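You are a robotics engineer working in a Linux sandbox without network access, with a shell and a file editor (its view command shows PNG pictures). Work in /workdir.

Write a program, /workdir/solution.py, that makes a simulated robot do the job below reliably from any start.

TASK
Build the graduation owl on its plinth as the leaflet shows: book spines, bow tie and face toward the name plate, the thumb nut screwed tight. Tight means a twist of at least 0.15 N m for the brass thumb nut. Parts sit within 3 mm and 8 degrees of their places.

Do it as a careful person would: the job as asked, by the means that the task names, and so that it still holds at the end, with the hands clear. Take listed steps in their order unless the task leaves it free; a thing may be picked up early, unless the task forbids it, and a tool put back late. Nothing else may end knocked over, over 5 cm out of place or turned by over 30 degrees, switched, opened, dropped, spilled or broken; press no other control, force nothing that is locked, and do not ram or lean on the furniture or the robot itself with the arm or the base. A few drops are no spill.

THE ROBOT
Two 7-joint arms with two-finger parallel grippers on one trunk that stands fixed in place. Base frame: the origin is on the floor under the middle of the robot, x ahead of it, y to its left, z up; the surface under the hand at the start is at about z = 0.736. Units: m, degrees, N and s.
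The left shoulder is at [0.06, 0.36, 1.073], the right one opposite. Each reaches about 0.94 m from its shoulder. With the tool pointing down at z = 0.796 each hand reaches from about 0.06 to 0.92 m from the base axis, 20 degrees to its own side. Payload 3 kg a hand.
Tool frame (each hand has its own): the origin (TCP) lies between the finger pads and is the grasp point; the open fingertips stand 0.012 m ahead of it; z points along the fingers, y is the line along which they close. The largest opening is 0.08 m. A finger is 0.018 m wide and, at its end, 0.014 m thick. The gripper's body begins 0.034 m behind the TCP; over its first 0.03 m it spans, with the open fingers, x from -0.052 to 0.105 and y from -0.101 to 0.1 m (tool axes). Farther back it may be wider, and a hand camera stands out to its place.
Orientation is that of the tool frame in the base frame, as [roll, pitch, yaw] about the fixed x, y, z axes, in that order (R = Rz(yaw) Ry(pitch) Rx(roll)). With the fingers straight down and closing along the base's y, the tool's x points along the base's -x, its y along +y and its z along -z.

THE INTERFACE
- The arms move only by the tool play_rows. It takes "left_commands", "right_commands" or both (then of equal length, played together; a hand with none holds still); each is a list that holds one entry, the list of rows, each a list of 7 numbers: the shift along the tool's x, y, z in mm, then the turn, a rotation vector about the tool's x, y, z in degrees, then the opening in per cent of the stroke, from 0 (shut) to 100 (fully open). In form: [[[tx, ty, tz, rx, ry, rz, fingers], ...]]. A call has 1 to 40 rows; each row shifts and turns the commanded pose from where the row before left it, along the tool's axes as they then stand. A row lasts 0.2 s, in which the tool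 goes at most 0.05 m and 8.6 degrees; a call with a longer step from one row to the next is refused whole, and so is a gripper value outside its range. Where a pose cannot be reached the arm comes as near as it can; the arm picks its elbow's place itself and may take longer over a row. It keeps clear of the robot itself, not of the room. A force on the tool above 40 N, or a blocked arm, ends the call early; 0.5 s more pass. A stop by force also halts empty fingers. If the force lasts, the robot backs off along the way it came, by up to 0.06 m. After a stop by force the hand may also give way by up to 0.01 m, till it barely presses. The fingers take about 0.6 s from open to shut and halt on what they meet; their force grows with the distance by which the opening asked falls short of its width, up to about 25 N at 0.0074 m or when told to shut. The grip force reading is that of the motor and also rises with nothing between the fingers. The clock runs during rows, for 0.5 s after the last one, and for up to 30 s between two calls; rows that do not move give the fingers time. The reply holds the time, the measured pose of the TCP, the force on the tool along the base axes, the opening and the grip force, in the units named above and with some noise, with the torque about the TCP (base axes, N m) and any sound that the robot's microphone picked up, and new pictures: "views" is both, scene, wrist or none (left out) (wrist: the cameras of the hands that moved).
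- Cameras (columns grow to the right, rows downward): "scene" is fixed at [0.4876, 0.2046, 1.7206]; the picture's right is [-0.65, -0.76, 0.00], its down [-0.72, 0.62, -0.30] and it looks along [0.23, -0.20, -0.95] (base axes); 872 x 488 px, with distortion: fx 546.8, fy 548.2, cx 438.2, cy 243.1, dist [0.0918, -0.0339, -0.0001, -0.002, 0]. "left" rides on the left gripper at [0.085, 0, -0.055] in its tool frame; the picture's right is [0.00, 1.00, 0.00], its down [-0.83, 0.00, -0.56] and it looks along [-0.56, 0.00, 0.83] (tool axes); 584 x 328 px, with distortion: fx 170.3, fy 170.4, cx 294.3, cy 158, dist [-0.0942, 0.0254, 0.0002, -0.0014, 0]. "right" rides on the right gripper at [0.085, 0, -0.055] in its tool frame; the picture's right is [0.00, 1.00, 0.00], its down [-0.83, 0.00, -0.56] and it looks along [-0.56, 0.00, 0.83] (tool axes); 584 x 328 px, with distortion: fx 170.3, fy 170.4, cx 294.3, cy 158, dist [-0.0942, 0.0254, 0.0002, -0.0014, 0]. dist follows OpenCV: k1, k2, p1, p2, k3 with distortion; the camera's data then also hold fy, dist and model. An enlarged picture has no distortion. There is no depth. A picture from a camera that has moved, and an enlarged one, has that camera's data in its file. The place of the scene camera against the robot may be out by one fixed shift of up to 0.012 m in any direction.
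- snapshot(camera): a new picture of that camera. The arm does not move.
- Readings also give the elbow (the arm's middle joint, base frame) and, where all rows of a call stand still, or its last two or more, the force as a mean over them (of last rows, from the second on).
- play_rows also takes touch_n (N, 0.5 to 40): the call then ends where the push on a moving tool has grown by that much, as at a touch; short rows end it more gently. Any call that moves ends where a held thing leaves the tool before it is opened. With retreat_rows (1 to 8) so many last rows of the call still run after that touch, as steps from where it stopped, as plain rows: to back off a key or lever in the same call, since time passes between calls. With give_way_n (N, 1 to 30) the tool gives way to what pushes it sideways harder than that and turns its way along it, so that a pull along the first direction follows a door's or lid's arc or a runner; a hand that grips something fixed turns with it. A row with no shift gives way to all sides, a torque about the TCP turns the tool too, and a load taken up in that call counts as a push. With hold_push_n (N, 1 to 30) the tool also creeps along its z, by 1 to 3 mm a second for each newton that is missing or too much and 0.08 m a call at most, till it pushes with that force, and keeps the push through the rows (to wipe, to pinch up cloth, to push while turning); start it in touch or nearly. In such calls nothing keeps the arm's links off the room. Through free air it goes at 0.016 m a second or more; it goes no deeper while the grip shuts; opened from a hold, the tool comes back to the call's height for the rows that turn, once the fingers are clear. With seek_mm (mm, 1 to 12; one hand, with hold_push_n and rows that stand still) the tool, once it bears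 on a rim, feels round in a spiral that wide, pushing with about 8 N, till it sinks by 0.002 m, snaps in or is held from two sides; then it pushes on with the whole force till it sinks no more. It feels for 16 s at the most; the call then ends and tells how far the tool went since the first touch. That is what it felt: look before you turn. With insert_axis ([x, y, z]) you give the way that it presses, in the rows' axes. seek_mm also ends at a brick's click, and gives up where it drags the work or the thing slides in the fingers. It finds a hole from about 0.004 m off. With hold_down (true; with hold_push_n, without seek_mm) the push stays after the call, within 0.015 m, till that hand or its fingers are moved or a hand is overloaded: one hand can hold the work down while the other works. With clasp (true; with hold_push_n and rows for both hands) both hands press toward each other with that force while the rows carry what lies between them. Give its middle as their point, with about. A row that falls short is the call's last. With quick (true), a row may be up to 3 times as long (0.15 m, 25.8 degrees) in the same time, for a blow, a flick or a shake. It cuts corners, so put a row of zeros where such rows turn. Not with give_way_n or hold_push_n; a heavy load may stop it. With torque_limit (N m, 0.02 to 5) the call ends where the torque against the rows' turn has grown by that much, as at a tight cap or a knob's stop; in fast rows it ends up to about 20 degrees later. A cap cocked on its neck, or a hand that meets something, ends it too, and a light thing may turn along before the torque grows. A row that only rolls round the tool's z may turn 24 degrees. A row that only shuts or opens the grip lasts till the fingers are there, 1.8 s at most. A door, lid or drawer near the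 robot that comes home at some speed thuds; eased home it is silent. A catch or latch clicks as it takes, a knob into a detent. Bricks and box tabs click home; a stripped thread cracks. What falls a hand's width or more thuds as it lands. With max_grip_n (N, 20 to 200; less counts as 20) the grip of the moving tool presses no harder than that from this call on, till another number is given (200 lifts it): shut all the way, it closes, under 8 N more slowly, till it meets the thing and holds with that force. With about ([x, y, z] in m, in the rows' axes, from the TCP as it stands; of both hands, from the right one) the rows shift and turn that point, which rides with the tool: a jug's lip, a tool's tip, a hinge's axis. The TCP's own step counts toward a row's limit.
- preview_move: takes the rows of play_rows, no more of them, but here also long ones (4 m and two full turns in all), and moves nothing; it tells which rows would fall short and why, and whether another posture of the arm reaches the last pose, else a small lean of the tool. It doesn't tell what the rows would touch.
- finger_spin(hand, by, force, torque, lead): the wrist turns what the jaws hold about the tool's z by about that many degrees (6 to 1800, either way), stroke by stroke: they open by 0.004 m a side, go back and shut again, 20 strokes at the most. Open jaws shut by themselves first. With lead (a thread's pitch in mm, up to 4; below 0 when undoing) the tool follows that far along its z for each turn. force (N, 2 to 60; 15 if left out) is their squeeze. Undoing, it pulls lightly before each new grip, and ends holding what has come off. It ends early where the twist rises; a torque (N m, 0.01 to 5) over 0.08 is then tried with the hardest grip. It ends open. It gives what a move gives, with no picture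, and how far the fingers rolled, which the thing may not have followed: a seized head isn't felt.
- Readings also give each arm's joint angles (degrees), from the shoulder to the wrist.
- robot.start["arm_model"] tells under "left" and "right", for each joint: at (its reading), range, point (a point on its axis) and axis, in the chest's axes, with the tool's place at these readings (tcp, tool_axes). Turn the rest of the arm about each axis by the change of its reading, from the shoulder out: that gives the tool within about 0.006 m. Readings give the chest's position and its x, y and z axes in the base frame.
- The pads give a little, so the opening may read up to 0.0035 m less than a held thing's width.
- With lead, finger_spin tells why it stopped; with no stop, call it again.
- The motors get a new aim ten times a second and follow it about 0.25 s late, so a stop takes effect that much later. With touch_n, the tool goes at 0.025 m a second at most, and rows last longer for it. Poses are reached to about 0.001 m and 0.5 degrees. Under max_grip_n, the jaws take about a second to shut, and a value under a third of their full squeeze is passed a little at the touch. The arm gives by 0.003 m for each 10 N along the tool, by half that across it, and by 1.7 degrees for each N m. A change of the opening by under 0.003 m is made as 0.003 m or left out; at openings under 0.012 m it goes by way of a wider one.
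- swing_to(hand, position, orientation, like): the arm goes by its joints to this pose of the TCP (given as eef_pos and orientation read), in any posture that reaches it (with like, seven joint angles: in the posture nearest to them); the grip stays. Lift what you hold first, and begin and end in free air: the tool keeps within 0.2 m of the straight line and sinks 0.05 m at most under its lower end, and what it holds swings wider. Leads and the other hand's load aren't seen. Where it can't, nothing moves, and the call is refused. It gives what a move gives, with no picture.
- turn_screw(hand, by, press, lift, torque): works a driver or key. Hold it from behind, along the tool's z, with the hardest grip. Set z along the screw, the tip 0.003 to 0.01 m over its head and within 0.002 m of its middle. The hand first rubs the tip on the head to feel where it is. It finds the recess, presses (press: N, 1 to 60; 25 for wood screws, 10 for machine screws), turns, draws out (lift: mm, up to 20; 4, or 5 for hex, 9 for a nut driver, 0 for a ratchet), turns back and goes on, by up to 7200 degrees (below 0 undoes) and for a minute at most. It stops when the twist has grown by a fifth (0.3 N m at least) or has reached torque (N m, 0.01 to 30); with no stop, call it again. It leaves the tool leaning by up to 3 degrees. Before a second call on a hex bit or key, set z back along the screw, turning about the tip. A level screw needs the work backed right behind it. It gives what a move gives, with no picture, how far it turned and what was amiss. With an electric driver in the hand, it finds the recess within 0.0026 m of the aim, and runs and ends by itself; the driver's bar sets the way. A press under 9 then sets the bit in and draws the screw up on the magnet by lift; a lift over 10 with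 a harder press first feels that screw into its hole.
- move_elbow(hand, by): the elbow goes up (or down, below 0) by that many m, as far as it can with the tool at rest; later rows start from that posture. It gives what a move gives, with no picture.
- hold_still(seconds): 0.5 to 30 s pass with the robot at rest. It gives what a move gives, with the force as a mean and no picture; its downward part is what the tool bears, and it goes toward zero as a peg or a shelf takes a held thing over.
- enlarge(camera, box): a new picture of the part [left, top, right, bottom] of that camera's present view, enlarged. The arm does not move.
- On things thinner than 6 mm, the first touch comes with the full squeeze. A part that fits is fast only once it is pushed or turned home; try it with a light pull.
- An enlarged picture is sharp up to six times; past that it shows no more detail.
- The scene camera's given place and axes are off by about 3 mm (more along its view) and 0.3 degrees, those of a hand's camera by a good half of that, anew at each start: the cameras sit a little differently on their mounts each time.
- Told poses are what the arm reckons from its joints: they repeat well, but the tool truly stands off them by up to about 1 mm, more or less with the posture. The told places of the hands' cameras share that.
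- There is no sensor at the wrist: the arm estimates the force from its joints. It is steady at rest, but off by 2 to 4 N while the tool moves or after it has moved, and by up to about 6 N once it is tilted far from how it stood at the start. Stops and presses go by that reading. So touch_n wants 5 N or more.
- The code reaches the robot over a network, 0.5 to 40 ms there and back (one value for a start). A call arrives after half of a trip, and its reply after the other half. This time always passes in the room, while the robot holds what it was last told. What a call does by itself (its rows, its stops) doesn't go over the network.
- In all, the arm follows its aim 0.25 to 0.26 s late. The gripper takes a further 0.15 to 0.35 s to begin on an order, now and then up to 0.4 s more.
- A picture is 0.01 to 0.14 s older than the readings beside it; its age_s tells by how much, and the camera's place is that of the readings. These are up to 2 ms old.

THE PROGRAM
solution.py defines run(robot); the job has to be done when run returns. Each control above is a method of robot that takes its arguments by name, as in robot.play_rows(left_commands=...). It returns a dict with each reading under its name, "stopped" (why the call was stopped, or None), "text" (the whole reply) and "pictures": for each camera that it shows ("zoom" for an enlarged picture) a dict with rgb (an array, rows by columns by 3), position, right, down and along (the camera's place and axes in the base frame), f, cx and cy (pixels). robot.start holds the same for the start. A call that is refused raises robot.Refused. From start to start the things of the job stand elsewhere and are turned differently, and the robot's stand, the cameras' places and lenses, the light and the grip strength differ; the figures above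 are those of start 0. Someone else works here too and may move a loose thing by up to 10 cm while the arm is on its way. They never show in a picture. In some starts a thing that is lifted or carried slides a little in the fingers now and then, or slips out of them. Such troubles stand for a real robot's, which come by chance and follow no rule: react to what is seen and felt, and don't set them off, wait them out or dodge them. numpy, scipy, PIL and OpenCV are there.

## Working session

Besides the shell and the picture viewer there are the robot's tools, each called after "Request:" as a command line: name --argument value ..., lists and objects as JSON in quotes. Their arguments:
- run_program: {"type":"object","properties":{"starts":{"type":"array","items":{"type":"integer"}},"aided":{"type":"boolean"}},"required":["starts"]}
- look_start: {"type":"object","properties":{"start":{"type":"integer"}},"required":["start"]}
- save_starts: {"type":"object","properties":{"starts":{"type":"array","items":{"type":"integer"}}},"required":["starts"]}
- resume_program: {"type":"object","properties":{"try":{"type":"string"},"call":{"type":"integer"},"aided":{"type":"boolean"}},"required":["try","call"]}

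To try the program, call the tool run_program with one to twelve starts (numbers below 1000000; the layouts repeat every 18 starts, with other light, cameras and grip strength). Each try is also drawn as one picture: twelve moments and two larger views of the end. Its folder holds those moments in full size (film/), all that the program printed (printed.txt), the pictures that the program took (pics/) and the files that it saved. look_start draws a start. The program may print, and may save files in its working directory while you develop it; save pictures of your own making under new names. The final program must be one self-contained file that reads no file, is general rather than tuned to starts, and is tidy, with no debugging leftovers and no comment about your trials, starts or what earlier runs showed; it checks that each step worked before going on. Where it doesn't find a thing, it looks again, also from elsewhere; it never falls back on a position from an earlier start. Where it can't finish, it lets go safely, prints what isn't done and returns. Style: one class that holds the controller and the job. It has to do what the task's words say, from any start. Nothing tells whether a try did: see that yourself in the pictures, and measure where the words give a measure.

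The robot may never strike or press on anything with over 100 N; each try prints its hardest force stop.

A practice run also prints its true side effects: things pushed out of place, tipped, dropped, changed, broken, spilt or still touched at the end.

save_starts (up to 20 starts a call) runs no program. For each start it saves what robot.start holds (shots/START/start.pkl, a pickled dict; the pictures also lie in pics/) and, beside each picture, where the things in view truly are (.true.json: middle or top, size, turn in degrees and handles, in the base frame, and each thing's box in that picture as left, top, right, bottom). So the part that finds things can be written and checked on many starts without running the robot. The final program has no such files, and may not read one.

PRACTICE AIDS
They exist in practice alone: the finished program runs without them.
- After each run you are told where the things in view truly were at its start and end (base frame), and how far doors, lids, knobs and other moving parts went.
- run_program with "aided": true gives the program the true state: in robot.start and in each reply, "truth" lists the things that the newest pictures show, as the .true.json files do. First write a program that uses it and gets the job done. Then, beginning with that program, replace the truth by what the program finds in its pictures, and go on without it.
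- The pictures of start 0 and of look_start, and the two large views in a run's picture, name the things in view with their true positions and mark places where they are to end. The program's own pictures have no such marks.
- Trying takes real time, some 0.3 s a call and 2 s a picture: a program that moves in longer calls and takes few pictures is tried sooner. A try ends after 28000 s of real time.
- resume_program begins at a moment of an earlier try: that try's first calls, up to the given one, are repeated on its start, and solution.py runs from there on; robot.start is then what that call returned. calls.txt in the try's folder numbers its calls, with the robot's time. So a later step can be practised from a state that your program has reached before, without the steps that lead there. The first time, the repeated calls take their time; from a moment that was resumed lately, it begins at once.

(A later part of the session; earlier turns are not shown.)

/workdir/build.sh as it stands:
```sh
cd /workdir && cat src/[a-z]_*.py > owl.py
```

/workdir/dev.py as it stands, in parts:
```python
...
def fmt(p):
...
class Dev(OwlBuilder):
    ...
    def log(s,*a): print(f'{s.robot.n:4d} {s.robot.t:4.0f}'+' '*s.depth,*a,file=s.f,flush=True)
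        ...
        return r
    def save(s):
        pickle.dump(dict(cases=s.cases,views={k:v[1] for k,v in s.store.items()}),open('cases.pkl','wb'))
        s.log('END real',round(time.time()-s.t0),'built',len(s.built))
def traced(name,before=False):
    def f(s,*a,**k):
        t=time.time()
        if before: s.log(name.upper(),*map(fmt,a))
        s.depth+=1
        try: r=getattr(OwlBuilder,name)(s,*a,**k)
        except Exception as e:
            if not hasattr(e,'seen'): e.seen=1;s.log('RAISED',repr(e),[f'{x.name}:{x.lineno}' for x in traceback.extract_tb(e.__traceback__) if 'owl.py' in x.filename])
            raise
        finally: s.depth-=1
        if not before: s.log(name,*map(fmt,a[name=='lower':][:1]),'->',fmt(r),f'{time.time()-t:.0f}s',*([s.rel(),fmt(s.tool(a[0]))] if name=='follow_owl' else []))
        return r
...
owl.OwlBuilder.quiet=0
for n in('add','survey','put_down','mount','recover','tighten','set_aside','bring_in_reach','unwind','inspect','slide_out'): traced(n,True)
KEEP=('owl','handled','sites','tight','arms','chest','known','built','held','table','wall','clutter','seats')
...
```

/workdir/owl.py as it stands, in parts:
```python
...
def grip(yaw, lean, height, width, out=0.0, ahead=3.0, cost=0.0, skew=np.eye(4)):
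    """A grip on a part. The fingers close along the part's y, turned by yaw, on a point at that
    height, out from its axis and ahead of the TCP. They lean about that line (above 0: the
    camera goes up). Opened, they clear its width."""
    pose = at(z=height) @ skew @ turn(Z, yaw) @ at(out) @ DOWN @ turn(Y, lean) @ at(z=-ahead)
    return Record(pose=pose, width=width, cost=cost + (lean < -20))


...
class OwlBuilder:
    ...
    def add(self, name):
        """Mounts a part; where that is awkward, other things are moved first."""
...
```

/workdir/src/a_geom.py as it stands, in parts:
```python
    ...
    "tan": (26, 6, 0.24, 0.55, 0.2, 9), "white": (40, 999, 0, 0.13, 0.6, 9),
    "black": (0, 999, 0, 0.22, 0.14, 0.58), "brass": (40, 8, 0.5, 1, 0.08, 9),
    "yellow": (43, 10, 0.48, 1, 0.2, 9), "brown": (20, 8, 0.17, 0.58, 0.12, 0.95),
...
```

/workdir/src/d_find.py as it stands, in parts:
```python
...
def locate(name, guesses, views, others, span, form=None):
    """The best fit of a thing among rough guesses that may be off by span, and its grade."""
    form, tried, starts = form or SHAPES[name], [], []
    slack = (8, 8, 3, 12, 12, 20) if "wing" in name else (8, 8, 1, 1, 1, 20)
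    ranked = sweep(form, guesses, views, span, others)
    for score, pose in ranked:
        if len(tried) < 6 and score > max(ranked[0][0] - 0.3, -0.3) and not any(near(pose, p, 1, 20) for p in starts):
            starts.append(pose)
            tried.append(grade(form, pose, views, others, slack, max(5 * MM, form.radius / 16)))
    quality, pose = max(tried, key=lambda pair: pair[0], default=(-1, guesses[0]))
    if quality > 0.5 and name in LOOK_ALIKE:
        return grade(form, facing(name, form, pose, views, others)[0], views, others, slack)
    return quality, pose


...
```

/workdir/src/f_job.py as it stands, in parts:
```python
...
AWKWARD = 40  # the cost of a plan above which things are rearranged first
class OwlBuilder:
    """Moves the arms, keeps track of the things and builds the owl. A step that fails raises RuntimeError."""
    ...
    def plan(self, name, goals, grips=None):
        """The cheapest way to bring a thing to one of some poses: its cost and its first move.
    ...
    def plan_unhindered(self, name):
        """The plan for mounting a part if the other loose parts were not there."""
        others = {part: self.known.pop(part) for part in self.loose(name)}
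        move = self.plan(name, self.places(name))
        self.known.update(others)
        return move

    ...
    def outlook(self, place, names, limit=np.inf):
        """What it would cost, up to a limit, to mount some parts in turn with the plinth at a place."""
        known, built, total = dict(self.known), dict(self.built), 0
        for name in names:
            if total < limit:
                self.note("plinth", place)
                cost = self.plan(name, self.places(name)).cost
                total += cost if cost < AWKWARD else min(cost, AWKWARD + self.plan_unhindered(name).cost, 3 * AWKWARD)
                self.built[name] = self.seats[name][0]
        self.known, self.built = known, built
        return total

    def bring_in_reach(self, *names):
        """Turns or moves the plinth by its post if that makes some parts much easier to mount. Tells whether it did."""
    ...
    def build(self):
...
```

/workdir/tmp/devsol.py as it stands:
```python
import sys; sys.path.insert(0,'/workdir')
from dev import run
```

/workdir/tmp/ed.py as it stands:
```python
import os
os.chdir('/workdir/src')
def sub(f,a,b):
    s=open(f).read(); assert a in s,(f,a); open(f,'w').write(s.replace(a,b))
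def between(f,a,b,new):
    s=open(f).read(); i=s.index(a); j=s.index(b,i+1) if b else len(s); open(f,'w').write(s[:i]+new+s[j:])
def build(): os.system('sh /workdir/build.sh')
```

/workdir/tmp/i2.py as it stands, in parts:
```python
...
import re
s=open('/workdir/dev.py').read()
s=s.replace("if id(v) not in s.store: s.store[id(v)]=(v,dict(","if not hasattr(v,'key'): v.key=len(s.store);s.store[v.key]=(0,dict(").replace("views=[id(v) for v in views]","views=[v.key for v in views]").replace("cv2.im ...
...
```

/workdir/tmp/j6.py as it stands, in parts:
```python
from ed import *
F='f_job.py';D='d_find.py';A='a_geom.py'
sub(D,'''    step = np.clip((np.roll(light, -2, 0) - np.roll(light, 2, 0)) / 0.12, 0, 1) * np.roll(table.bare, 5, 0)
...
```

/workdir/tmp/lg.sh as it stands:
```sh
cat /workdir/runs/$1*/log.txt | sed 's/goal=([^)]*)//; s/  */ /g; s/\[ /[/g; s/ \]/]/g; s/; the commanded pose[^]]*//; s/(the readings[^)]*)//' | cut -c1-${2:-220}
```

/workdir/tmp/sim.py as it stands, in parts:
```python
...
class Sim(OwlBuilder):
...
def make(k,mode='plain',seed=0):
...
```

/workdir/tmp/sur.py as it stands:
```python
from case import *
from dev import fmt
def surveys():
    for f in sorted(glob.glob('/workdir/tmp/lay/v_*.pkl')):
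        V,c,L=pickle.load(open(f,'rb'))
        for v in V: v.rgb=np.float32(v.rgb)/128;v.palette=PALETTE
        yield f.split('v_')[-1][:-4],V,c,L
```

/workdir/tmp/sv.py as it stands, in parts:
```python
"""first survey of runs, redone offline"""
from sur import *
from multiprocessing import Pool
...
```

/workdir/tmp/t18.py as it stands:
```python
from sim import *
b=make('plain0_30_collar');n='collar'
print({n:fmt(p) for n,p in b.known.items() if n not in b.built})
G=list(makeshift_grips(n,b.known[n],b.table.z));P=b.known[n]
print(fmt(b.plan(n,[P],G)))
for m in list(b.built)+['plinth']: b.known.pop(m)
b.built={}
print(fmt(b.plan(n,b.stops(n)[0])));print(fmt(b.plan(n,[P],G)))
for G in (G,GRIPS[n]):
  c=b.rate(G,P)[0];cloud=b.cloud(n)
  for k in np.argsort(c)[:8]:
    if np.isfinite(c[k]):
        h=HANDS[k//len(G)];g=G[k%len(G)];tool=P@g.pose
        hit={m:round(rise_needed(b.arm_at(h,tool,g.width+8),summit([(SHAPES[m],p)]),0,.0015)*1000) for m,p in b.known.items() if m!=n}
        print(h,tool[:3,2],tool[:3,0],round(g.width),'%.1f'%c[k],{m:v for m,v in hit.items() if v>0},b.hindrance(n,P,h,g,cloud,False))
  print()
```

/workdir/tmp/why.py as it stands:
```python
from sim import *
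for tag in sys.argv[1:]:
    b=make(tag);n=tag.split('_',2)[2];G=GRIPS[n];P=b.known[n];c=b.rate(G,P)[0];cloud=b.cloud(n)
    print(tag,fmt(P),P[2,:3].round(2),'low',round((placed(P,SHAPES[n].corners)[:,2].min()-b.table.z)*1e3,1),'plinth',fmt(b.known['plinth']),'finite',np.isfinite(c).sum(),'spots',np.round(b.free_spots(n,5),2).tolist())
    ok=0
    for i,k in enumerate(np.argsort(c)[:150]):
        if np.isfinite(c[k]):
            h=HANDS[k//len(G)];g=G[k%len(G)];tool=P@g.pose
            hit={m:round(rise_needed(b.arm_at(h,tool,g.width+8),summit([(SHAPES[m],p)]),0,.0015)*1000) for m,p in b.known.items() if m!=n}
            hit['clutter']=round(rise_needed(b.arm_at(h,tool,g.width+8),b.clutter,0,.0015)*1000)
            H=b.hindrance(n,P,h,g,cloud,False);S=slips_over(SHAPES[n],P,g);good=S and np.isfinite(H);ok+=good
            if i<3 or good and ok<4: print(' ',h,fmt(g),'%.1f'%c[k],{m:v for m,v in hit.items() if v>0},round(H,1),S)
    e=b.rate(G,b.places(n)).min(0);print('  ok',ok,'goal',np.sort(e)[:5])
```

```bash
cd /workdir/tmp; export OMP_NUM_THREADS=1; sed -i 's/else (8, 8, 1, 1, 1, 20)/else (8, 8, 2, 1, 1, 20)/' ../src/*.py; sh ../build.sh; sed -i 's/^from sur import \*/from sur import *\nimport os/' sv.py; BL=0.7 timeout 570 python sv.py; grep -c . sim_move.txt;  grep DEAD sim_move.txt
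```

```text
019_start0 10s mor1.12
019_start10 10s mor1.49
019_start11 10s mor1.27
019_start3 13s mor1.38 win0.85?
019_start4 10s mor1.41
019_start6 11s blu0.93? mor1.14
020_start19 10s mor1.32
020_start25 10s mor1.55
020_start27 10s mor1.45
020_start30 9s mor1.39
020_start33 10s hea1.08ERR1,-14 mor1.24
026_start1 11s mor1.37
026_start5 9s gre1.21ERR7,0 mor1.31
026_start7 10s mor1.46
026_start8 10s mor1.33
030_start13 9s gre1.20ERR6,-0 mor1.53
030_start14 18s sta1.29ERR6,0 red1.24ERR6,-0 gre1.06ERR7,0 blu1.35ERR7,-0 bod0.84?ERR8,56 hea0.90? mor1.14 nut1.00ERR6,-3 col1.28ERR5,-1 sec0.80?ERR17,-179
030_start16 9s mor1.49
030_start17 12s mor1.45
6
2 153s red book:moved red2 green book:moved gre11 blue book:moved blu7_ blu0 body:moved bod4 win11h wing:moved win2 DEAD:second wing(850.0,268.7,741.6 y139.0 t0.0) col11 head:moved hea1 mortarboard:moved mor0 tas2 nut:moved nut5
```

```bash
cd /workdir/tmp; export OMP_NUM_THREADS=1; sed -i 's/0.22, 0.14, 0.58)/0.22, 0.14, 0.7)/' ../src/a_geom.py; sh ../build.sh; python why.py "move1_2_second wing"; sleep 480; grep -c . sim_move.txt;  grep -o "^[0-9]* [0-9]*s\|DEAD[^)]*" sim_move.txt | tr '\n' ' '
```

```text
move1_2_second wing (850.0,268.7,741.6 y139.0 t0.0) [0. 0. 1.] low 0.0 plinth (775.5,241.7,741.8 y92.7 t0.0) finite 32 spots [[0.66, -0.07], [0.77, 0.03], [0.69, 0.2], [0.71, 0.12], [0.85, 0.04]]
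  left grip(z[-0.5  0.  -0.9] x[ 0.9 -0.  -0.5] at[ 2.  -0.  32.9]) 0.0 {'plinth': 144, 'green book': 1, 'blue book': 17, 'body': 63, 'wing': 53} inf True
  left grip(z[-0.3 -0.2 -0.9] x[ 1.  -0.1 -0.3] at[ 1.2  1.  33.1]) 0.0 {'plinth': 143, 'green book': 15, 'blue book': 32, 'body': 79, 'wing': 40} inf True
  left grip(z[-0.5 -0.1 -0.9] x[ 0.8  0.2 -0.5] at[ 1.9  0.5 32.9]) 0.0 {'plinth': 124, 'blue book': 11, 'body': 63, 'wing': 37} inf True
  ok 0 goal [0. 0. 0. 0. 0.]
17
0 179s 1 118s 2 153s DEAD:second wing(850.0,268.7,741.6 y139.0 t0.0 3 118s 4 133s 5 113s 6 70s 7 74s 8 69s 9 67s 10 85s 11 99s 12 178s 13 80s 14 67s 15 96s 16 76s 
```

```bash
cd /workdir/tmp; export OMP_NUM_THREADS=1; cat > t22.py <<'E'
from sim import *
tag=sys.argv[1];b=make(tag);n=tag.split('_',2)[2];b.tried.clear()
def outlook(s,place,names,limit=np.inf):
    v=Sim.verbose;Sim.verbose=0;c=OwlBuilder.outlook(s,place,names,limit);Sim.verbose=v;print(fmt(place),len(names),round(c,1),round(limit,1));return c
Sim.outlook=outlook;Sim.verbose=int(sys.argv[2]);b.o=[]
try: b.add(n)
finally: print(b.o)
E
python t22.py "move1_2_second wing" 1 2>&1 | grep -v "plan plinth.*cost=[0-9]" | cut -c1-200
```

```text
plan second wing (850.0,268.7,741.6 y139.0 t0.0) cost=inf 1.3s
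plan second wing (850.0,268.7,741.6 y139.0 t0.0) cost=inf 1.0s
(775.5,241.7,741.8 y92.7 t0.0) 6 151.2 inf
(660.0,-80.0,741.8 y15.0 t0.0) 6 154.1 129.5
(735.5,241.7,741.8 y30.0 t0.0) 6 142.3 139.0
(660.0,-80.0,741.8 y-105.0 t0.0) 6 131.3 124.1
(755.5,241.7,741.8 y-75.0 t0.0) 6 140.4 137.8
(660.0,-80.0,741.8 y-45.0 t0.0) 6 130.8 124.5
(735.5,241.7,741.8 y-30.0 t0.0) 6 139.0 138.0
(660.0,-80.0,741.8 y135.0 t0.0) 6 138.4 126.1
(735.5,241.7,741.8 y-120.0 t0.0) 6 145.1 137.6
(660.0,-80.0,741.8 y90.0 t0.0) 6 149.4 126.7
(735.5,241.7,741.8 y135.0 t0.0) 6 149.7 139.3
plan second wing (850.0,268.7,741.6 y139.0 t0.0) cost=inf 1.2s
plan second wing (850.0,268.7,741.6 y139.0 t0.0) cost=inf 0.7s
[]
Traceback (most recent call last):
  File "/workdir/tmp/t22.py", line 6, in <module>
    try: b.add(n)
         ~~~~~^^^
  File "/workdir/owl.py", line 1794, in add
    self.fish_out(name)
    ~~~~~~~~~~~~~^^^^^^
  File "/workdir/owl.py", line 1831, in fish_out
    raise RuntimeError(f"no grip is free on the {name}")
RuntimeError: no grip is free on the second wing
```

```bash
cd /workdir/tmp; export OMP_NUM_THREADS=1; sed -i "s/^b=make('plain0_30_collar');n='collar'/b=make(sys.argv[1]);n=sys.argv[1].split('_',2)[2]/" t18.py; python t18.py "move1_2_second wing" | cut -c1-600
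```

```text
{'leaflet': '(909.0,179.0,742.6 y-84.4 t1.2)', 'plinth': '(775.5,241.7,741.8 y92.7 t0.0)', 'stand': '(639.7,39.2,741.8 y-79.8 t0.0)', 'second wing': '(850.0,268.7,741.6 y139.0 t0.0)', 'collar': '(776.8,114.9,741.9 y-43.7 t0.0)', 'head': '(739.8,415.3,741.9 y100.7 t0.0)', 'mortarboard': '(795.0,-52.6,741.9 y23.7 t0.0)', 'tassel': '(670.4,64.6,787.7 y-79.7 t0.3)', 'nut': '(840.3,112.5,741.8 y-3.5 t0.0)'}
cost=inf
cost=0.11 hand=left grip=grip(z[-0.3  0.  -1. ] x[ 1.  -0.  -0.3] at[ 1.2 -0.  33.2]) goal=(722.5,145.0,741.6 y60.0 t0.0) last=True
cost=5.17 hand=left grip=grip(z[-0.1 -0.4 -0.9] x[-0.3 -0.9  0.4] at[-5.3  0.6 16.6]) goal=(850.0,268.7,741.6 y139.0 t0.0) last=True
left [ 0.4  0.1 -0.9] [0.9 0.2 0.4] 29 0.0 {} 0
left [ 0.4 -0.3 -0.9] [-0.7  0.4 -0.5] 36 0.0 {} 0
left [ 0.4 -0.4 -0.9] [-0.6  0.6 -0.5] 36 0.0 {} inf
left [ 0.5  0.1 -0.9] [-0.8 -0.2 -0.5] 29 0.0 {} 0
left [ 0.4 -0.  -0.9] [ 0.9 -0.   0.4] 30 0.0 {} 0
left [ 0.4  0.2 -0.9] [-0.8 -0.4 -0.5] 25 0.0 {} 0
left [ 0.5 -0.1 -0.9] [-0.8  0.2 -0.5] 34 0.1 {} 0
left [ 0.5 -0.  -0.9] [-0.9  0.  -0.5] 30 0.1 {} 0

left [ 0.4 -0.3 -0.9] [-0.7  0.6 -0.5] 36 0.0 {} 0
left [ 0.4 -0.  -0.9] [-0.7  0.7 -0.3] 36 0.0 {} 0
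left [ 0.4 -0.2 -0.9] [-0.8  0.4 -0.5] 36 0.0 {} 0
left [ 0.3 -0.1 -1. ] [-0.9  0.4 -0.3] 36 0.1 {} 0
left [ 0.3 -0.4 -0.9] [-0.5  0.7 -0.5] 36 0.1 {} 5
left [ 0.4  0.5 -0.8] [0.5 0.6 0.6] 20 0.1 {} 0
left [ 0.2 -0.2 -1. ] [-0.7  0.6 -0.3] 36 0.1 {} 0
left [ 0.2 -0.5 -0.8] [-0.7  0.5 -0.5] 36 0.2 {'leaflet': 5} inf
```

```bash
cd /workdir/tmp; cat > j7.py <<'E'
from ed import *
F='f_job.py'
sub(F,'''                total += cost if cost < AWKWARD else min(cost, AWKWARD + self.plan_unhindered(name).cost, 3 * AWKWARD)
''','''                if cost > AWKWARD:  # it helps if only loose parts are in the way, or if it can at least be fetched
                    cost = min(cost, AWKWARD + self.plan_unhindered(name).cost,
                               2 * AWKWARD + self.plan(name, [self.known[name]]).cost)
                total += min(cost, 3 * AWKWARD)
''')
build()
E
python j7.py; cd ..; sed -i "s/'inspect','slide_out'/'inspect','clear_way','shift_to','fish_out'/" dev.py
python - <<'E'
s=open('/workdir/dev.py').read()
s=s.replace("        if not before: s.log(","        if not before and not s.quiet: s.log(")
s=s.replace("    def save(s):","    def outlook(s,*a):\n        s.quiet=1;c=super().outlook(*a);s.quiet=0;s.outl=getattr(s,'outl',[])+[round(c)];return c\n    def bring_in_reach(s,*a):\n        s.outl=[];t=time.time()\n        try: return super().bring_in_reach(*a)\n        finally: s.log('BRING_IN_REACH done',s.outl)\n    def save(s):")
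s=s.replace("'set_aside','bring_in_reach',","'set_aside',")
open('/workdir/dev.py','w').write(s)
E
cp tmp/devsol.py solution.py; cp -r src tmp/src_031
```

```text
(no output)
```

Request:
run_program --starts '[1,2,7,8]' --aided true

```text
start 1: the program ran to its end; ended at 1410 s after 710 calls; force stops 0; side effects: none; picture: runs/031_start1/film.png
truly, at the start (base frame, m): owl plinth middle [0.763, -0.004, 0.835], turned -94.0 degrees; red wooden book middle [0.643, 0.145, 0.745], turned -93.0 degrees; green wooden book middle [0.63, 0.041, 0.745], turned -137.0 degrees; blue wooden book middle [0.732, 0.128, 0.745], turned 101.0 degrees; owl body middle [0.822, 0.158, 0.763], turned -12.0 degrees; owl wing middle [0.845, -0.069, 0.76], turned 77.0 degrees; owl wing middle [0.688, 0.209, 0.76], turned 39.0 degrees; bow tie collar middle [0.629, -0.238, 0.743], turned -156.0 degrees; owl head middle [0.847, 0.25, 0.757], turned 83.0 degrees; mortarboard middle [0.811, -0.124, 0.745], turned -105.0 degrees; gold tassel middle [0.652, -0.115, 0.773], turned -122.0 degrees; brass thumb nut middle [0.841, 0.082, 0.744], turned -54.0 degrees; crayon box middle [0.569, -0.372, 0.75], turned -97.0 degrees; wing stand middle [0.622, -0.096, 0.766], turned -122.0 degrees; raisin box middle [0.562, -0.467, 0.75], turned -94.0 degrees
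truly, at the end (base frame, m): owl plinth middle [0.818, -0.251, 0.835], turned -137.0 degrees; red wooden book middle [0.819, -0.251, 0.759], turned -137.0 degrees; green wooden book middle [0.819, -0.251, 0.775], turned -137.0 degrees; blue wooden book middle [0.819, -0.251, 0.791], turned -137.0 degrees; owl body middle [0.819, -0.251, 0.825], turned -137.0 degrees; owl wing middle [0.8, -0.268, 0.83], turned -137.0 degrees; bow tie collar middle [0.814, -0.246, 0.857], turned -137.0 degrees; owl head middle [0.817, -0.249, 0.883], turned -137.0 degrees; mortarboard middle [0.819, -0.251, 0.911], turned -137.0 degrees; gold tassel middle [0.8, -0.259, 0.909], turned -157.0 degrees; brass thumb nut middle [0.818, -0.251, 0.932], turned -24.0 degrees; crayon box middle [0.569, -0.372, 0.75], turned -97.0 degrees; raisin box middle [0.562, -0.467, 0.75], turned -94.0 degrees; sticker box middle [0.556, -0.561, 0.75], turned -91.0 degrees
Trouble: the green book has slipped out of the hand.
The owl is built and its nut is tight.

start 2: the program ran to its end; ended at 1415 s after 875 calls; force stops 0; side effects: none; picture: runs/031_start2/film.png
truly, at the start (base frame, m): owl plinth middle [0.776, 0.243, 0.839], turned 93.0 degrees; red wooden book middle [0.66, 0.286, 0.749], turned 133.0 degrees; green wooden book middle [0.883, 0.474, 0.749], turned 125.0 degrees; blue wooden book middle [0.64, 0.146, 0.749], turned 166.0 degrees; owl body middle [0.645, 0.415, 0.767], turned -173.0 degrees; owl wing middle [0.634, -0.069, 0.764], turned 151.0 degrees; owl wing middle [0.856, 0.266, 0.764], turned 139.0 degrees; bow tie collar middle [0.772, 0.11, 0.747], turned -43.0 degrees; owl head middle [0.743, 0.417, 0.761], turned 99.0 degrees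; mortarboard middle [0.797, -0.052, 0.749], turned 114.0 degrees; gold tassel middle [0.675, 0.045, 0.777], turned -80.0 degrees; brass thumb nut middle [0.841, 0.114, 0.748], turned 67.0 degrees; crayon box middle [0.63, -0.215, 0.754], turned -87.0 degrees; wing stand middle [0.64, 0.04, 0.77], turned -80.0 degrees; raisin box middle [0.641, -0.309, 0.754], turned -84.0 degrees; sticker box middle [0.651, -0.404, 0.754], turned -81.0 degrees
truly, at the end (base frame, m): owl plinth middle [0.599, 0.383, 0.839], turned 13.0 degrees; red wooden book middle [0.6, 0.383, 0.763], turned 12.0 degrees; green wooden book middle [0.6, 0.383, 0.778], turned 12.0 degrees; blue wooden book middle [0.599, 0.383, 0.794], turned 10.0 degrees; owl body middle [0.599, 0.383, 0.828], turned 11.0 degrees; owl wing middle [0.624, 0.388, 0.834], turned 11.0 degrees; owl wing middle [0.575, 0.378, 0.834], turned -169.0 degrees; bow tie collar middle [0.601, 0.375, 0.86], turned 13.0 degrees; owl head middle [0.6, 0.38, 0.886], turned 12.0 degrees; mortarboard middle [0.599, 0.383, 0.914], turned -168.0 degrees; gold tassel middle [0.62, 0.379, 0.912], turned -10.0 degrees; brass thumb nut middle [0.599, 0.383, 0.936], turned -152.0 degrees; raisin box middle [0.641, -0.309, 0.754], turned -84.0 degrees; sticker box middle [0.651, -0.404, 0.754], turned -81.0 degrees; crayon box middle [0.63, -0.215, 0.754], turned -87.0 degrees
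Trouble: the red book has slipped out of the hand.
Trouble: the left hand did not get there (stopped in row 13 (left hand): the arm was blocked; the commanded pose is now the measured one).
Trouble: the left hand did not get there (out of reach).
Trouble: the mortarboard has turned in the hand.
Trouble: the mortarboard has turned in the hand.
Trouble: the mortarboard is not where it was.
The owl is built and its nut is tight.

start 7: the program ran to its end; ended at 1195 s after 499 calls; force stops 0; side effects: none; picture: runs/031_start7/film.png
truly, at the start (base frame, m): owl plinth middle [0.787, 0.098, 0.837], turned -81.0 degrees; red wooden book middle [0.583, 0.225, 0.747], turned -3.0 degrees; green wooden book middle [0.617, 0.383, 0.747], turned 69.0 degrees; blue wooden book middle [0.623, 0.112, 0.747], turned -72.0 degrees; owl body middle [0.807, 0.403, 0.765], turned -129.0 degrees; owl wing middle [0.678, 0.195, 0.762], turned 84.0 degrees; owl wing middle [0.689, 0.147, 0.762], turned -49.0 degrees; bow tie collar middle [0.621, -0.177, 0.745], turned 37.0 degrees; owl head middle [0.789, 0.256, 0.759], turned 43.0 degrees; mortarboard middle [0.787, -0.137, 0.747], turned 35.0 degrees; gold tassel middle [0.739, -0.023, 0.775], turned -79.0 degrees; brass thumb nut middle [0.562, -0.06, 0.747], turned -22.0 degrees; crayon box middle [0.618, -0.26, 0.752], turned -86.0 degrees; raisin box middle [0.629, -0.355, 0.752], turned -83.0 degrees; wing stand middle [0.704, -0.029, 0.768], turned -79.0 degrees; sticker box middle [0.64, -0.449, 0.752], turned -80.0 degrees
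truly, at the end (base frame, m): owl plinth middle [0.597, 0.189, 0.837], turned -171.0 degrees; red wooden book middle [0.596, 0.189, 0.761], turned -170.0 degrees; green wooden book middle [0.596, 0.189, 0.777], turned -170.0 degrees; blue wooden book middle [0.596, 0.189, 0.793], turned -171.0 degrees; owl body middle [0.596, 0.189, 0.827], turned -171.0 degrees; owl wing middle [0.621, 0.193, 0.832], turned 9.0 degrees; owl wing middle [0.572, 0.185, 0.832], turned -171.0 degrees; bow tie collar middle [0.595, 0.197, 0.859], turned -172.0 degrees; owl head middle [0.596, 0.192, 0.885], turned -172.0 degrees; mortarboard middle [0.597, 0.189, 0.913], turned -172.0 degrees; gold tassel middle [0.576, 0.194, 0.911], turned 169.0 degrees; brass thumb nut middle [0.597, 0.189, 0.934], turned -50.0 degrees; raisin box middle [0.629, -0.355, 0.752], turned -83.0 degrees; sticker box middle [0.64, -0.449, 0.752], turned -80.0 degrees; crayon box middle [0.618, -0.26, 0.752], turned -86.0 degrees
The owl is built and its nut is tight.

start 8: the program crashed; ended at 783 s after 611 calls; force stops 0; side effects: none; picture: runs/031_start8/film.png
truly, at the start (base frame, m): owl plinth middle [0.779, 0.119, 0.844], turned -11.0 degrees; red wooden book middle [0.859, 0.408, 0.753], turned -110.0 degrees; green wooden book middle [0.709, 0.239, 0.753], turned -125.0 degrees; blue wooden book middle [0.589, 0.114, 0.753], turned 71.0 degrees; owl body middle [0.666, 0.359, 0.771], turned -101.0 degrees; owl wing middle [0.668, 0.085, 0.769], turned -88.0 degrees; owl wing middle [0.746, -0.073, 0.769], turned 175.0 degrees; bow tie collar middle [0.799, 0.008, 0.751], turned -72.0 degrees; owl head middle [0.878, 0.241, 0.765], turned -25.0 degrees;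 mortarboard middle [0.764, -0.113, 0.753], turned -49.0 degrees; gold tassel middle [0.668, -0.012, 0.781], turned -97.0 degrees; brass thumb nut middle [0.862, 0.03, 0.753], turned 44.0 degrees; raisin box middle [0.577, -0.312, 0.758], turned -93.0 degrees; crayon box middle [0.581, -0.217, 0.758], turned -96.0 degrees; sticker box middle [0.572, -0.407, 0.758], turned -90.0 degrees; gift tray middle [0.804, -0.324, 0.76], turned -93.0 degrees
truly, at the end (base frame, m): owl plinth middle [0.661, 0.365, 0.844], turned 45.0 degrees; red wooden book middle [0.661, 0.365, 0.767], turned 45.0 degrees; green wooden book middle [0.661, 0.365, 0.783], turned 45.0 degrees; blue wooden book middle [0.661, 0.365, 0.799], turned 45.0 degrees; owl body middle [0.661, 0.365, 0.833], turned 45.0 degrees; owl wing middle [0.679, 0.383, 0.839], turned 45.0 degrees; owl wing middle [0.644, 0.348, 0.839], turned -135.0 degrees; bow tie collar middle [0.799, 0.008, 0.751], turned -72.0 degrees; owl head middle [0.878, 0.241, 0.765], turned -25.0 degrees; mortarboard middle [0.764, -0.113, 0.753], turned -49.0 degrees; gold tassel middle [0.667, -0.012, 0.781], turned -96.0 degrees; brass thumb nut middle [0.862, 0.03, 0.753], turned 44.0 degrees; wing stand middle [0.633, -0.007, 0.774], turned -97.0 degrees; crayon box middle [0.581, -0.217, 0.758], turned -96.0 degrees; raisin box middle [0.577, -0.312, 0.758], turned -93.0 degrees
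Trouble: the blue book has just been moved.
Trouble: the wing could not be gripped well.
Trouble: the left hand did not get there (stopped in row 3 (left hand): the arm was blocked (forearm on something outside); the commanded pose is now the measured one).
Traceback (most recent call last):
  File "/workdir/dev.py", line 113, in run
    try: getattr(d,job)() if isinstance(job,str) else job(d)
         ~~~~~~~~~~~~~~^^
  File "/workdir/owl.py", line 1921, in build
    self.persist(self.add, name)
    ~~~~~~~~~~~~^^^^^^^^^^^^^^^^
  File "/workdir/dev.py", line 107, in persist
    pickle.dump({k:getattr(s,k) for k in KEEP},open(f'state{s.robot.n}.pkl','wb'));return OwlBuilder.persist(s,step,*names)
                                                                                          ~~~~~~~~~~~~~~~~~~^^^^^^^^^^^^^^^
  File "/workdir/owl.py", line 1896, in persist
    self.survey(*names)
    ~~~~~~~~~~~^^^^^^^^
  File "/workdir/dev.py", line 94, in f
    try: r=getattr(OwlBuilder,name)(s,*a,**k)
           ~~~~~~~~~~~~~~~~~~~~~~~~^^^^^^^^^^
  File "/workdir/owl.py", line 1256, in survey
    doubtful = self.identify(views)
  File "/workdir/dev.py", line 68, in identify
    t=time.time();r=super().identify(views);s.log('identify',f'{time.time()-t:.0f}s z{s.table.z:.4f} wall{s.wall:.2f}','doubt',r,'missing',[n for n in SHAPES if n not in s.known],s.case('survey','plinth',views,None))
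                    ~~~~~~~~~~~~~~~~^^^^^^^
  File "/workdir/owl.py", line 1273, in identify
    self.note(name, pose)
    ~~~~~~~~~^^^^^^^^^^^^
  File "/workdir/owl.py", line 1223, in note
    self.known.update({part: self.known["plinth"] @ seat for part, seat in self.built.items()})
                             ~~~~~~~~~~^^^^^^^^^^
KeyError: 'plinth'
```

```bash
cd /workdir; cat > tmp/s.sh <<'E'
# short story of a run
sh /workdir/tmp/lg.sh $1 400 | grep -v "move_elbow\|measure \|grasp True\|lower \|RECOVER\|MOUNT\|calibrate\|follow_owl\| leaf \|finger_spin" | sed 's/grip=grip([^)]*)//; s/hand=//; s/RuntimeError//; s/ -> / /; s/out of reach, approached as far as the arm can: //' | cut -c1-${2:-150}
E
sh tmp/s.sh 031_start1; grep -o "^[0-9]* [0-9]*s\|[a-z]*:drop[^]]*] DEAD[^)]*\|DEAD[^)]*" tmp/sim_drop.txt | tr '\n' ' '
```

```text
 0 0 SURVEY red book green book blue book body wing second wing collar head mortarboard tassel nut
 91 55 identify 12s z0.7365 wall0.55 doubt [] missing [] #1 q1.37
 95 76 examine red book #2 q1.48 (643.9,144.8,735.7 y-92.8 t0.0) err[0.9 -0.2 -1.3 y0 T0]
 95 76 plan plinth cost=0.67 left  last=True 0s
 95 76 plan plinth cost=0.67 right  last=True 0s
 95 76 plan plinth cost=0.67 right  last=True 0s
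 95 76 plan plinth cost=1.29 left  last=True 0s
 95 76 plan plinth cost=0.93 right  last=True 0s
 95 76 plan plinth cost=6.59 right  last=True 0s
 95 76 plan plinth cost=0.67 left  last=True 0s
 95 76 plan plinth cost=3.36 left  last=True 0s
 95 76 plan plinth cost=0.99 right  last=True 0s
 95 76 plan plinth cost=0.67 right  last=True 0s
 95 76 BRING_IN_REACH done [38, 28, 26, 32, 35, 26, 17, 33, 23, 26, 32]
 95 76 ADD red book
 95 76 plan red book cost=8.71 right  last=False 1s
 106 124 plan red book cost=8.77 right  last=False 0s
 106 124 PUT_DOWN (810.0,-245.0,736.7 y120.0 t0.0)
 114 140 plan red book cost=1.69 right  last=True 0s
 124 152 plan red book cost=0.01 right  last=True 0s
 133 163 grasp False #11 q0.94 moved [3.7 0.4 3.9 -0.1 7.1 -0.5] (687.4,36.9,958.2 y-93.5 t7.1) err[-0.5 -1.1 -5.9 y1 T1] op55.4
 139 171 !! play_rows ["stopped in row 1 (right hand): the force on the tool changed by as much as was asked] 
 139 171 follow FAILED right (760.7,-38.2,919.6 y-95.0 t141.3) aim (760.2,-38.2,771.7 y-94.9 t140.8) [-6.0, 49.0, 33.9, 84.0, 17.9, 39.8, -83.2] [1.0,
 140 172 !! play_rows ['heard: thud'] 
 142 174 ADD green book
 142 174 plan green book cost=7.96 left  last=False 2s
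 155 196 plan green book cost=7.96 left  last=False 1s
 155 196 PUT_DOWN (622.5,162.5,737.2 y90.0 t0.0)
 156 201 !! play_rows ['stopped in row 20 (left hand): the held thing left the tool] 
 156 201 RAISED ('the green book has slipped out of the hand') ['put_down:1615', 'hover:1597', 'travel:1132', 'reach:1075', 'follow:1071']
 158 204 SURVEY green book
 199 224 identify 2s z0.7371 wall0.55 doubt [] missing [] #18 q1.17
 199 224 ADD green book
 199 224 plan green book cost=7.92 left  last=False 2s
 210 246 plan green book cost=7.92 left  last=False 0s
 210 246 PUT_DOWN (620.0,127.5,737.2 y90.0 t0.0)
 216 254 plan green book cost=0.92 left  last=True 0s
 226 266 plan green book cost=0.60 left  last=True 0s
 242 292 ADD blue book
 242 292 plan blue book cost=12.94 left  last=False 1s
 252 309 plan blue book cost=7.94 left  last=False 0s
 252 309 PUT_DOWN (620.0,182.5,736.6 y90.0 t0.0)
 258 318 plan blue book cost=0.94 left  last=True 0s
 268 331 plan blue book cost=0.46 left  last=True 0s
 284 356 ADD body
 284 356 plan body cost=4.27 left  last=True 1s
 295 377 plan body cost=1.30 left  last=True 0s
 312 404 plan wing cost=29.13 right  last=False 2s
 312 404 plan wing cost=25.15 right  last=False 1s
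 312 404 plan second wing cost=11.90 left  last=False 1s
 312 404 plan second wing cost=1.44 left  last=True 0s
 312 404 plan plinth cost=0.67 right  last=True 0s
 312 404 plan plinth cost=0.67 right  last=True 0s
 312 404 plan plinth cost=0.67 left  last=True 0s
 312 404 plan plinth cost=0.92 right  last=True 0s
 312 404 plan plinth cost=7.07 right  last=True 0s
 312 404 plan plinth cost=0.67 left  last=True 0s
 312 404 plan plinth cost=0.67 right  last=True 0s
 312 404 plan plinth cost=0.87 right  last=True 0s
 312 404 plan plinth cost=3.99 right  last=True 0s
 312 404 plan plinth cost=0.67 right  last=True 0s
 312 404 SHIFT_TO plinth ..
 312 404 plan plinth cost=0.67 right  last=True 0s
 323 452 plan plinth cost=0.00 right  last=True 0s
 323 452 PUT_DOWN (810.0,-245.0,736.6 y-90.0 t0.0)
 325 456 grasp False #54 q1.41 moved [-1.5 -0.2 0.7 0.4 -0.6 0.8] (811.9,-245.3,750.7 y-90.9 t0.6) err[0.4 -0.2 -0.8 y-1 T0] op9.7
 331 463 BRING_IN_REACH done [166, 165, 172, 160, 174, 173, 158, 186, 167, 175, 87]
 331 463 ADD wing
 331 463 plan wing cost=37.40 left  last=False 2s
 342 482 plan wing cost=37.40 left  last=False 2s
 342 482 PUT_DOWN (612.7,-53.2,751.0 y58.4 t0.0)
 355 499 plan wing cost=29.51 right  last=True 1s
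 368 521 plan wing cost=41.92 right  last=False 1s
 368 521 PUT_DOWN (613.4,-52.9,752.2 y58.3 t0.1)
 381 536 plan wing cost=32.51 right  last=True 2s
 391 549 plan wing cost=25.46 right  last=True 1s
 403 565 ADD second wing
 403 565 plan second wing cost=25.67 right  last=False 1s
 415 581 plan second wing cost=13.78 right  last=False 0s
 415 581 PUT_DOWN (613.1,-52.8,751.7 y58.4 t0.3)
 427 596 plan second wing cost=9.59 right  last=True 1s
 437 609 plan second wing cost=0.19 right  last=True 0s
 451 629 ADD collar
 451 629 plan collar cost=3.52 right  last=True 1s
 461 645 plan collar cost=0.89 right  last=True 0s
 470 655 grasp False #98 q1.90 moved [0.5 -0.1 0.3 1.9 0.1 -2.4] (811.2,-245.6,944.2 y-85.7 t0.5) err[-0.2 -0.1 0.2 y0 T0] op25.9
 479 667 BRING_IN_REACH done [20]
 479 667 ADD head
 479 667 plan head cost=8.54 left  last=False 0s
 490 688 plan head cost=8.34 left  last=False 0s
 490 688 PUT_DOWN (660.0,30.0,736.6 y0.0 t0.0)
 496 699 plan head cost=1.34 right  last=True 0s
 509 721 plan head cost=0.27 right  last=True 0s
 526 745 ADD mortarboard
 526 745 plan mortarboard cost=0.21 right  last=True 0s
 536 758 plan mortarboard cost=0.00 right  last=True 0s
 552 775 ADD tassel
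 552 775 plan tassel cost=2.61 right  last=True 0s
 562 790 plan tassel cost=1.48 right  last=True 0s
 578 806 ADD nut
 578 806 plan nut cost=8.16 left  last=False 0s
 589 826 grasp False #132 q1.55 moved [0.5 0.8 -1. 0.2 0.1 0.2] (841.9,80.3,759.0 y-2.8 t0.2) err[0.9 -0.7 0.4 y7 T1] op22.7
 589 826 plan nut cost=7.82 left  last=False 0s
 589 826 PUT_DOWN (725.0,-17.5,736.6 y0.0 t0.0)
 595 835 plan nut cost=0.42 right  last=True 0s
 606 855 plan nut cost=0.26 right  last=True 0s
 617 868 !! play_rows ["stopped in row 3 (right hand): the force on the tool changed by as much as was asked] 
 617 868 follow FAILED right (809.4,-243.5,944.9 y121.1 t179.8) aim (810.0,-243.9,944.7 y121.1 t179.9) [20.1, 47.7, -17.4, 67.2, 13.7, 67.0, 61.6] [-0
 617 868 TIGHTEN right
 659 1324 nip_up right 0.14 40s
 668 1339 nip_up right -0.10 34s
 677 1354 nip_up right 0.07 46s
 686 1370 nip_up right 0.29 45s
 695 1385 nip_up right 0.33 50s
 704 1400 nip_up right 0.53 39s
 710 1410 END real 2131 built 11
0 548s DEAD:wingNone second wing:drop[ 0.7 -0.7  0.2] sec6ASIDE sec6ASIDE sec6ASIDE sec6ASIDE DEAD:second wingNone collar:drop[-0.  1.  0.] col3 hea7 mortarboard:drop[-0.  0. -1.] mor14ASIDE mor11ASIDE mor11ASIDE mor11ASIDE DEAD:mortarboardNone tas2 nut:drop[ 1.  -0.1  0. ] nut9ASIDE DEAD:nut(660.0,147.5,746.1 y127.5 t90.0 1 238s wing:drop[ 0.2  0.5 -0.8] DEAD:second wing(866.7,-50.3,780.9 y49.6 t145.7 DEAD:mortarboardNone tas2 nut:drop[0.9 0.4 0. ] DEAD:nut(885.6,9.8,748.8 y-82.5 t90.0 2 310s book:drop[-0.  1.  0.] DEAD:red book(596.7,305.4,769.7 y-120.0 t90.0 DEAD:mortarboardNone tas2 nut10_ nut1 3 332s DEAD:wingNone second wing:drop[ 0.2 -0.5 -0.8] sec7ASIDE sec8ASIDE sec8ASIDE sec8ASIDE DEAD:second wingNone col5 head:drop[-0.3 -0.9  0.3] pli1_(597.5,27.5,743.5 y-75.0 t0.0 DEAD:mortarboardNone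 tassel:drop[-0. -0. -1.] DEAD:tassel(687.8,-30.2,749.6 y120.0 t179.2 4 467s DEAD:wingNone second wing:drop[ 0.2  0.5 -0.8] sec5ASIDE sec5ASIDE sec5ASIDE sec5ASIDE DEAD:second wingNone col10_ collar:drop[-0.  1.  0.] col2 head:drop[-0.7  0.6  0.4] DEAD:head(794.1,129.2,757.5 y7.4 t63.8 DEAD:tasselNone nut15_ nut2 5 494s DEAD:wingNone second wing:drop[-0.  -1.  -0.3] sec4ASIDE sec4ASIDE sec4ASIDE sec4ASIDE DEAD:second wingNone col11_ col4 hea4 mortarboard:drop[-0.  0. -1.] mor11ASIDE mor11ASIDE mor11ASIDE mor11ASIDE DEAD:mortarboardNone tassel:drop[-0.1 -1.   0. ] tas3ASIDE tas1ASIDE tas1ASIDE tas1ASIDE DEAD:tasselNone nut1 6 196s DEAD:second wingNone collar:drop[ 1. -0.  0.] col21~ col8 hea3 mortarboard:drop[-0.  0. -1.] mor11ASIDE mor11ASIDE mor11ASIDE mor11ASIDE DEAD:mortarboardNone tassel:drop[0.4 0.1 0.9] tas2h tas2 nut:drop[-0.  0. -1.] nut5ASIDE nut5ASIDE nut5ASIDE nut5ASIDE DEAD:nutNone 7 162s DEAD:nutNone 8 126s DEAD:nutNone 9 173s DEAD:wingNone second wing:drop[-1.  0.  0.] sec33~ sec19_ sec3 col6 head:drop[0.3 0.6 0.7] hea4 mor2 tas2 nut:drop[-0.9  0.4  0. ] nut5ASIDE nut3ASIDE nut3ASIDE nut3ASIDE DEAD:nutNone 10 212s DEAD:mortarboardNone tassel:drop[-0.1  1.   0. ] tas3 nut1 11 374s DEAD:wingNone second wing:drop[ 0.2 -0.5 -0.8] sec8ASIDE sec5ASIDE sec5ASIDE sec5ASIDE DEAD:second wingNone col4 hea4 mortarboard:drop[-0.  0. -1.] mor13ASIDE mor11ASIDE mor11ASIDE mor11ASIDE DEAD:mortarboardNone tassel:drop[-0.1  1.   0. ] tas12ASIDE tas1 nut:drop[-0.  0. -1.] DEAD:nut(833.3,-159.2,761.0 y180.0 t180.0 
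```

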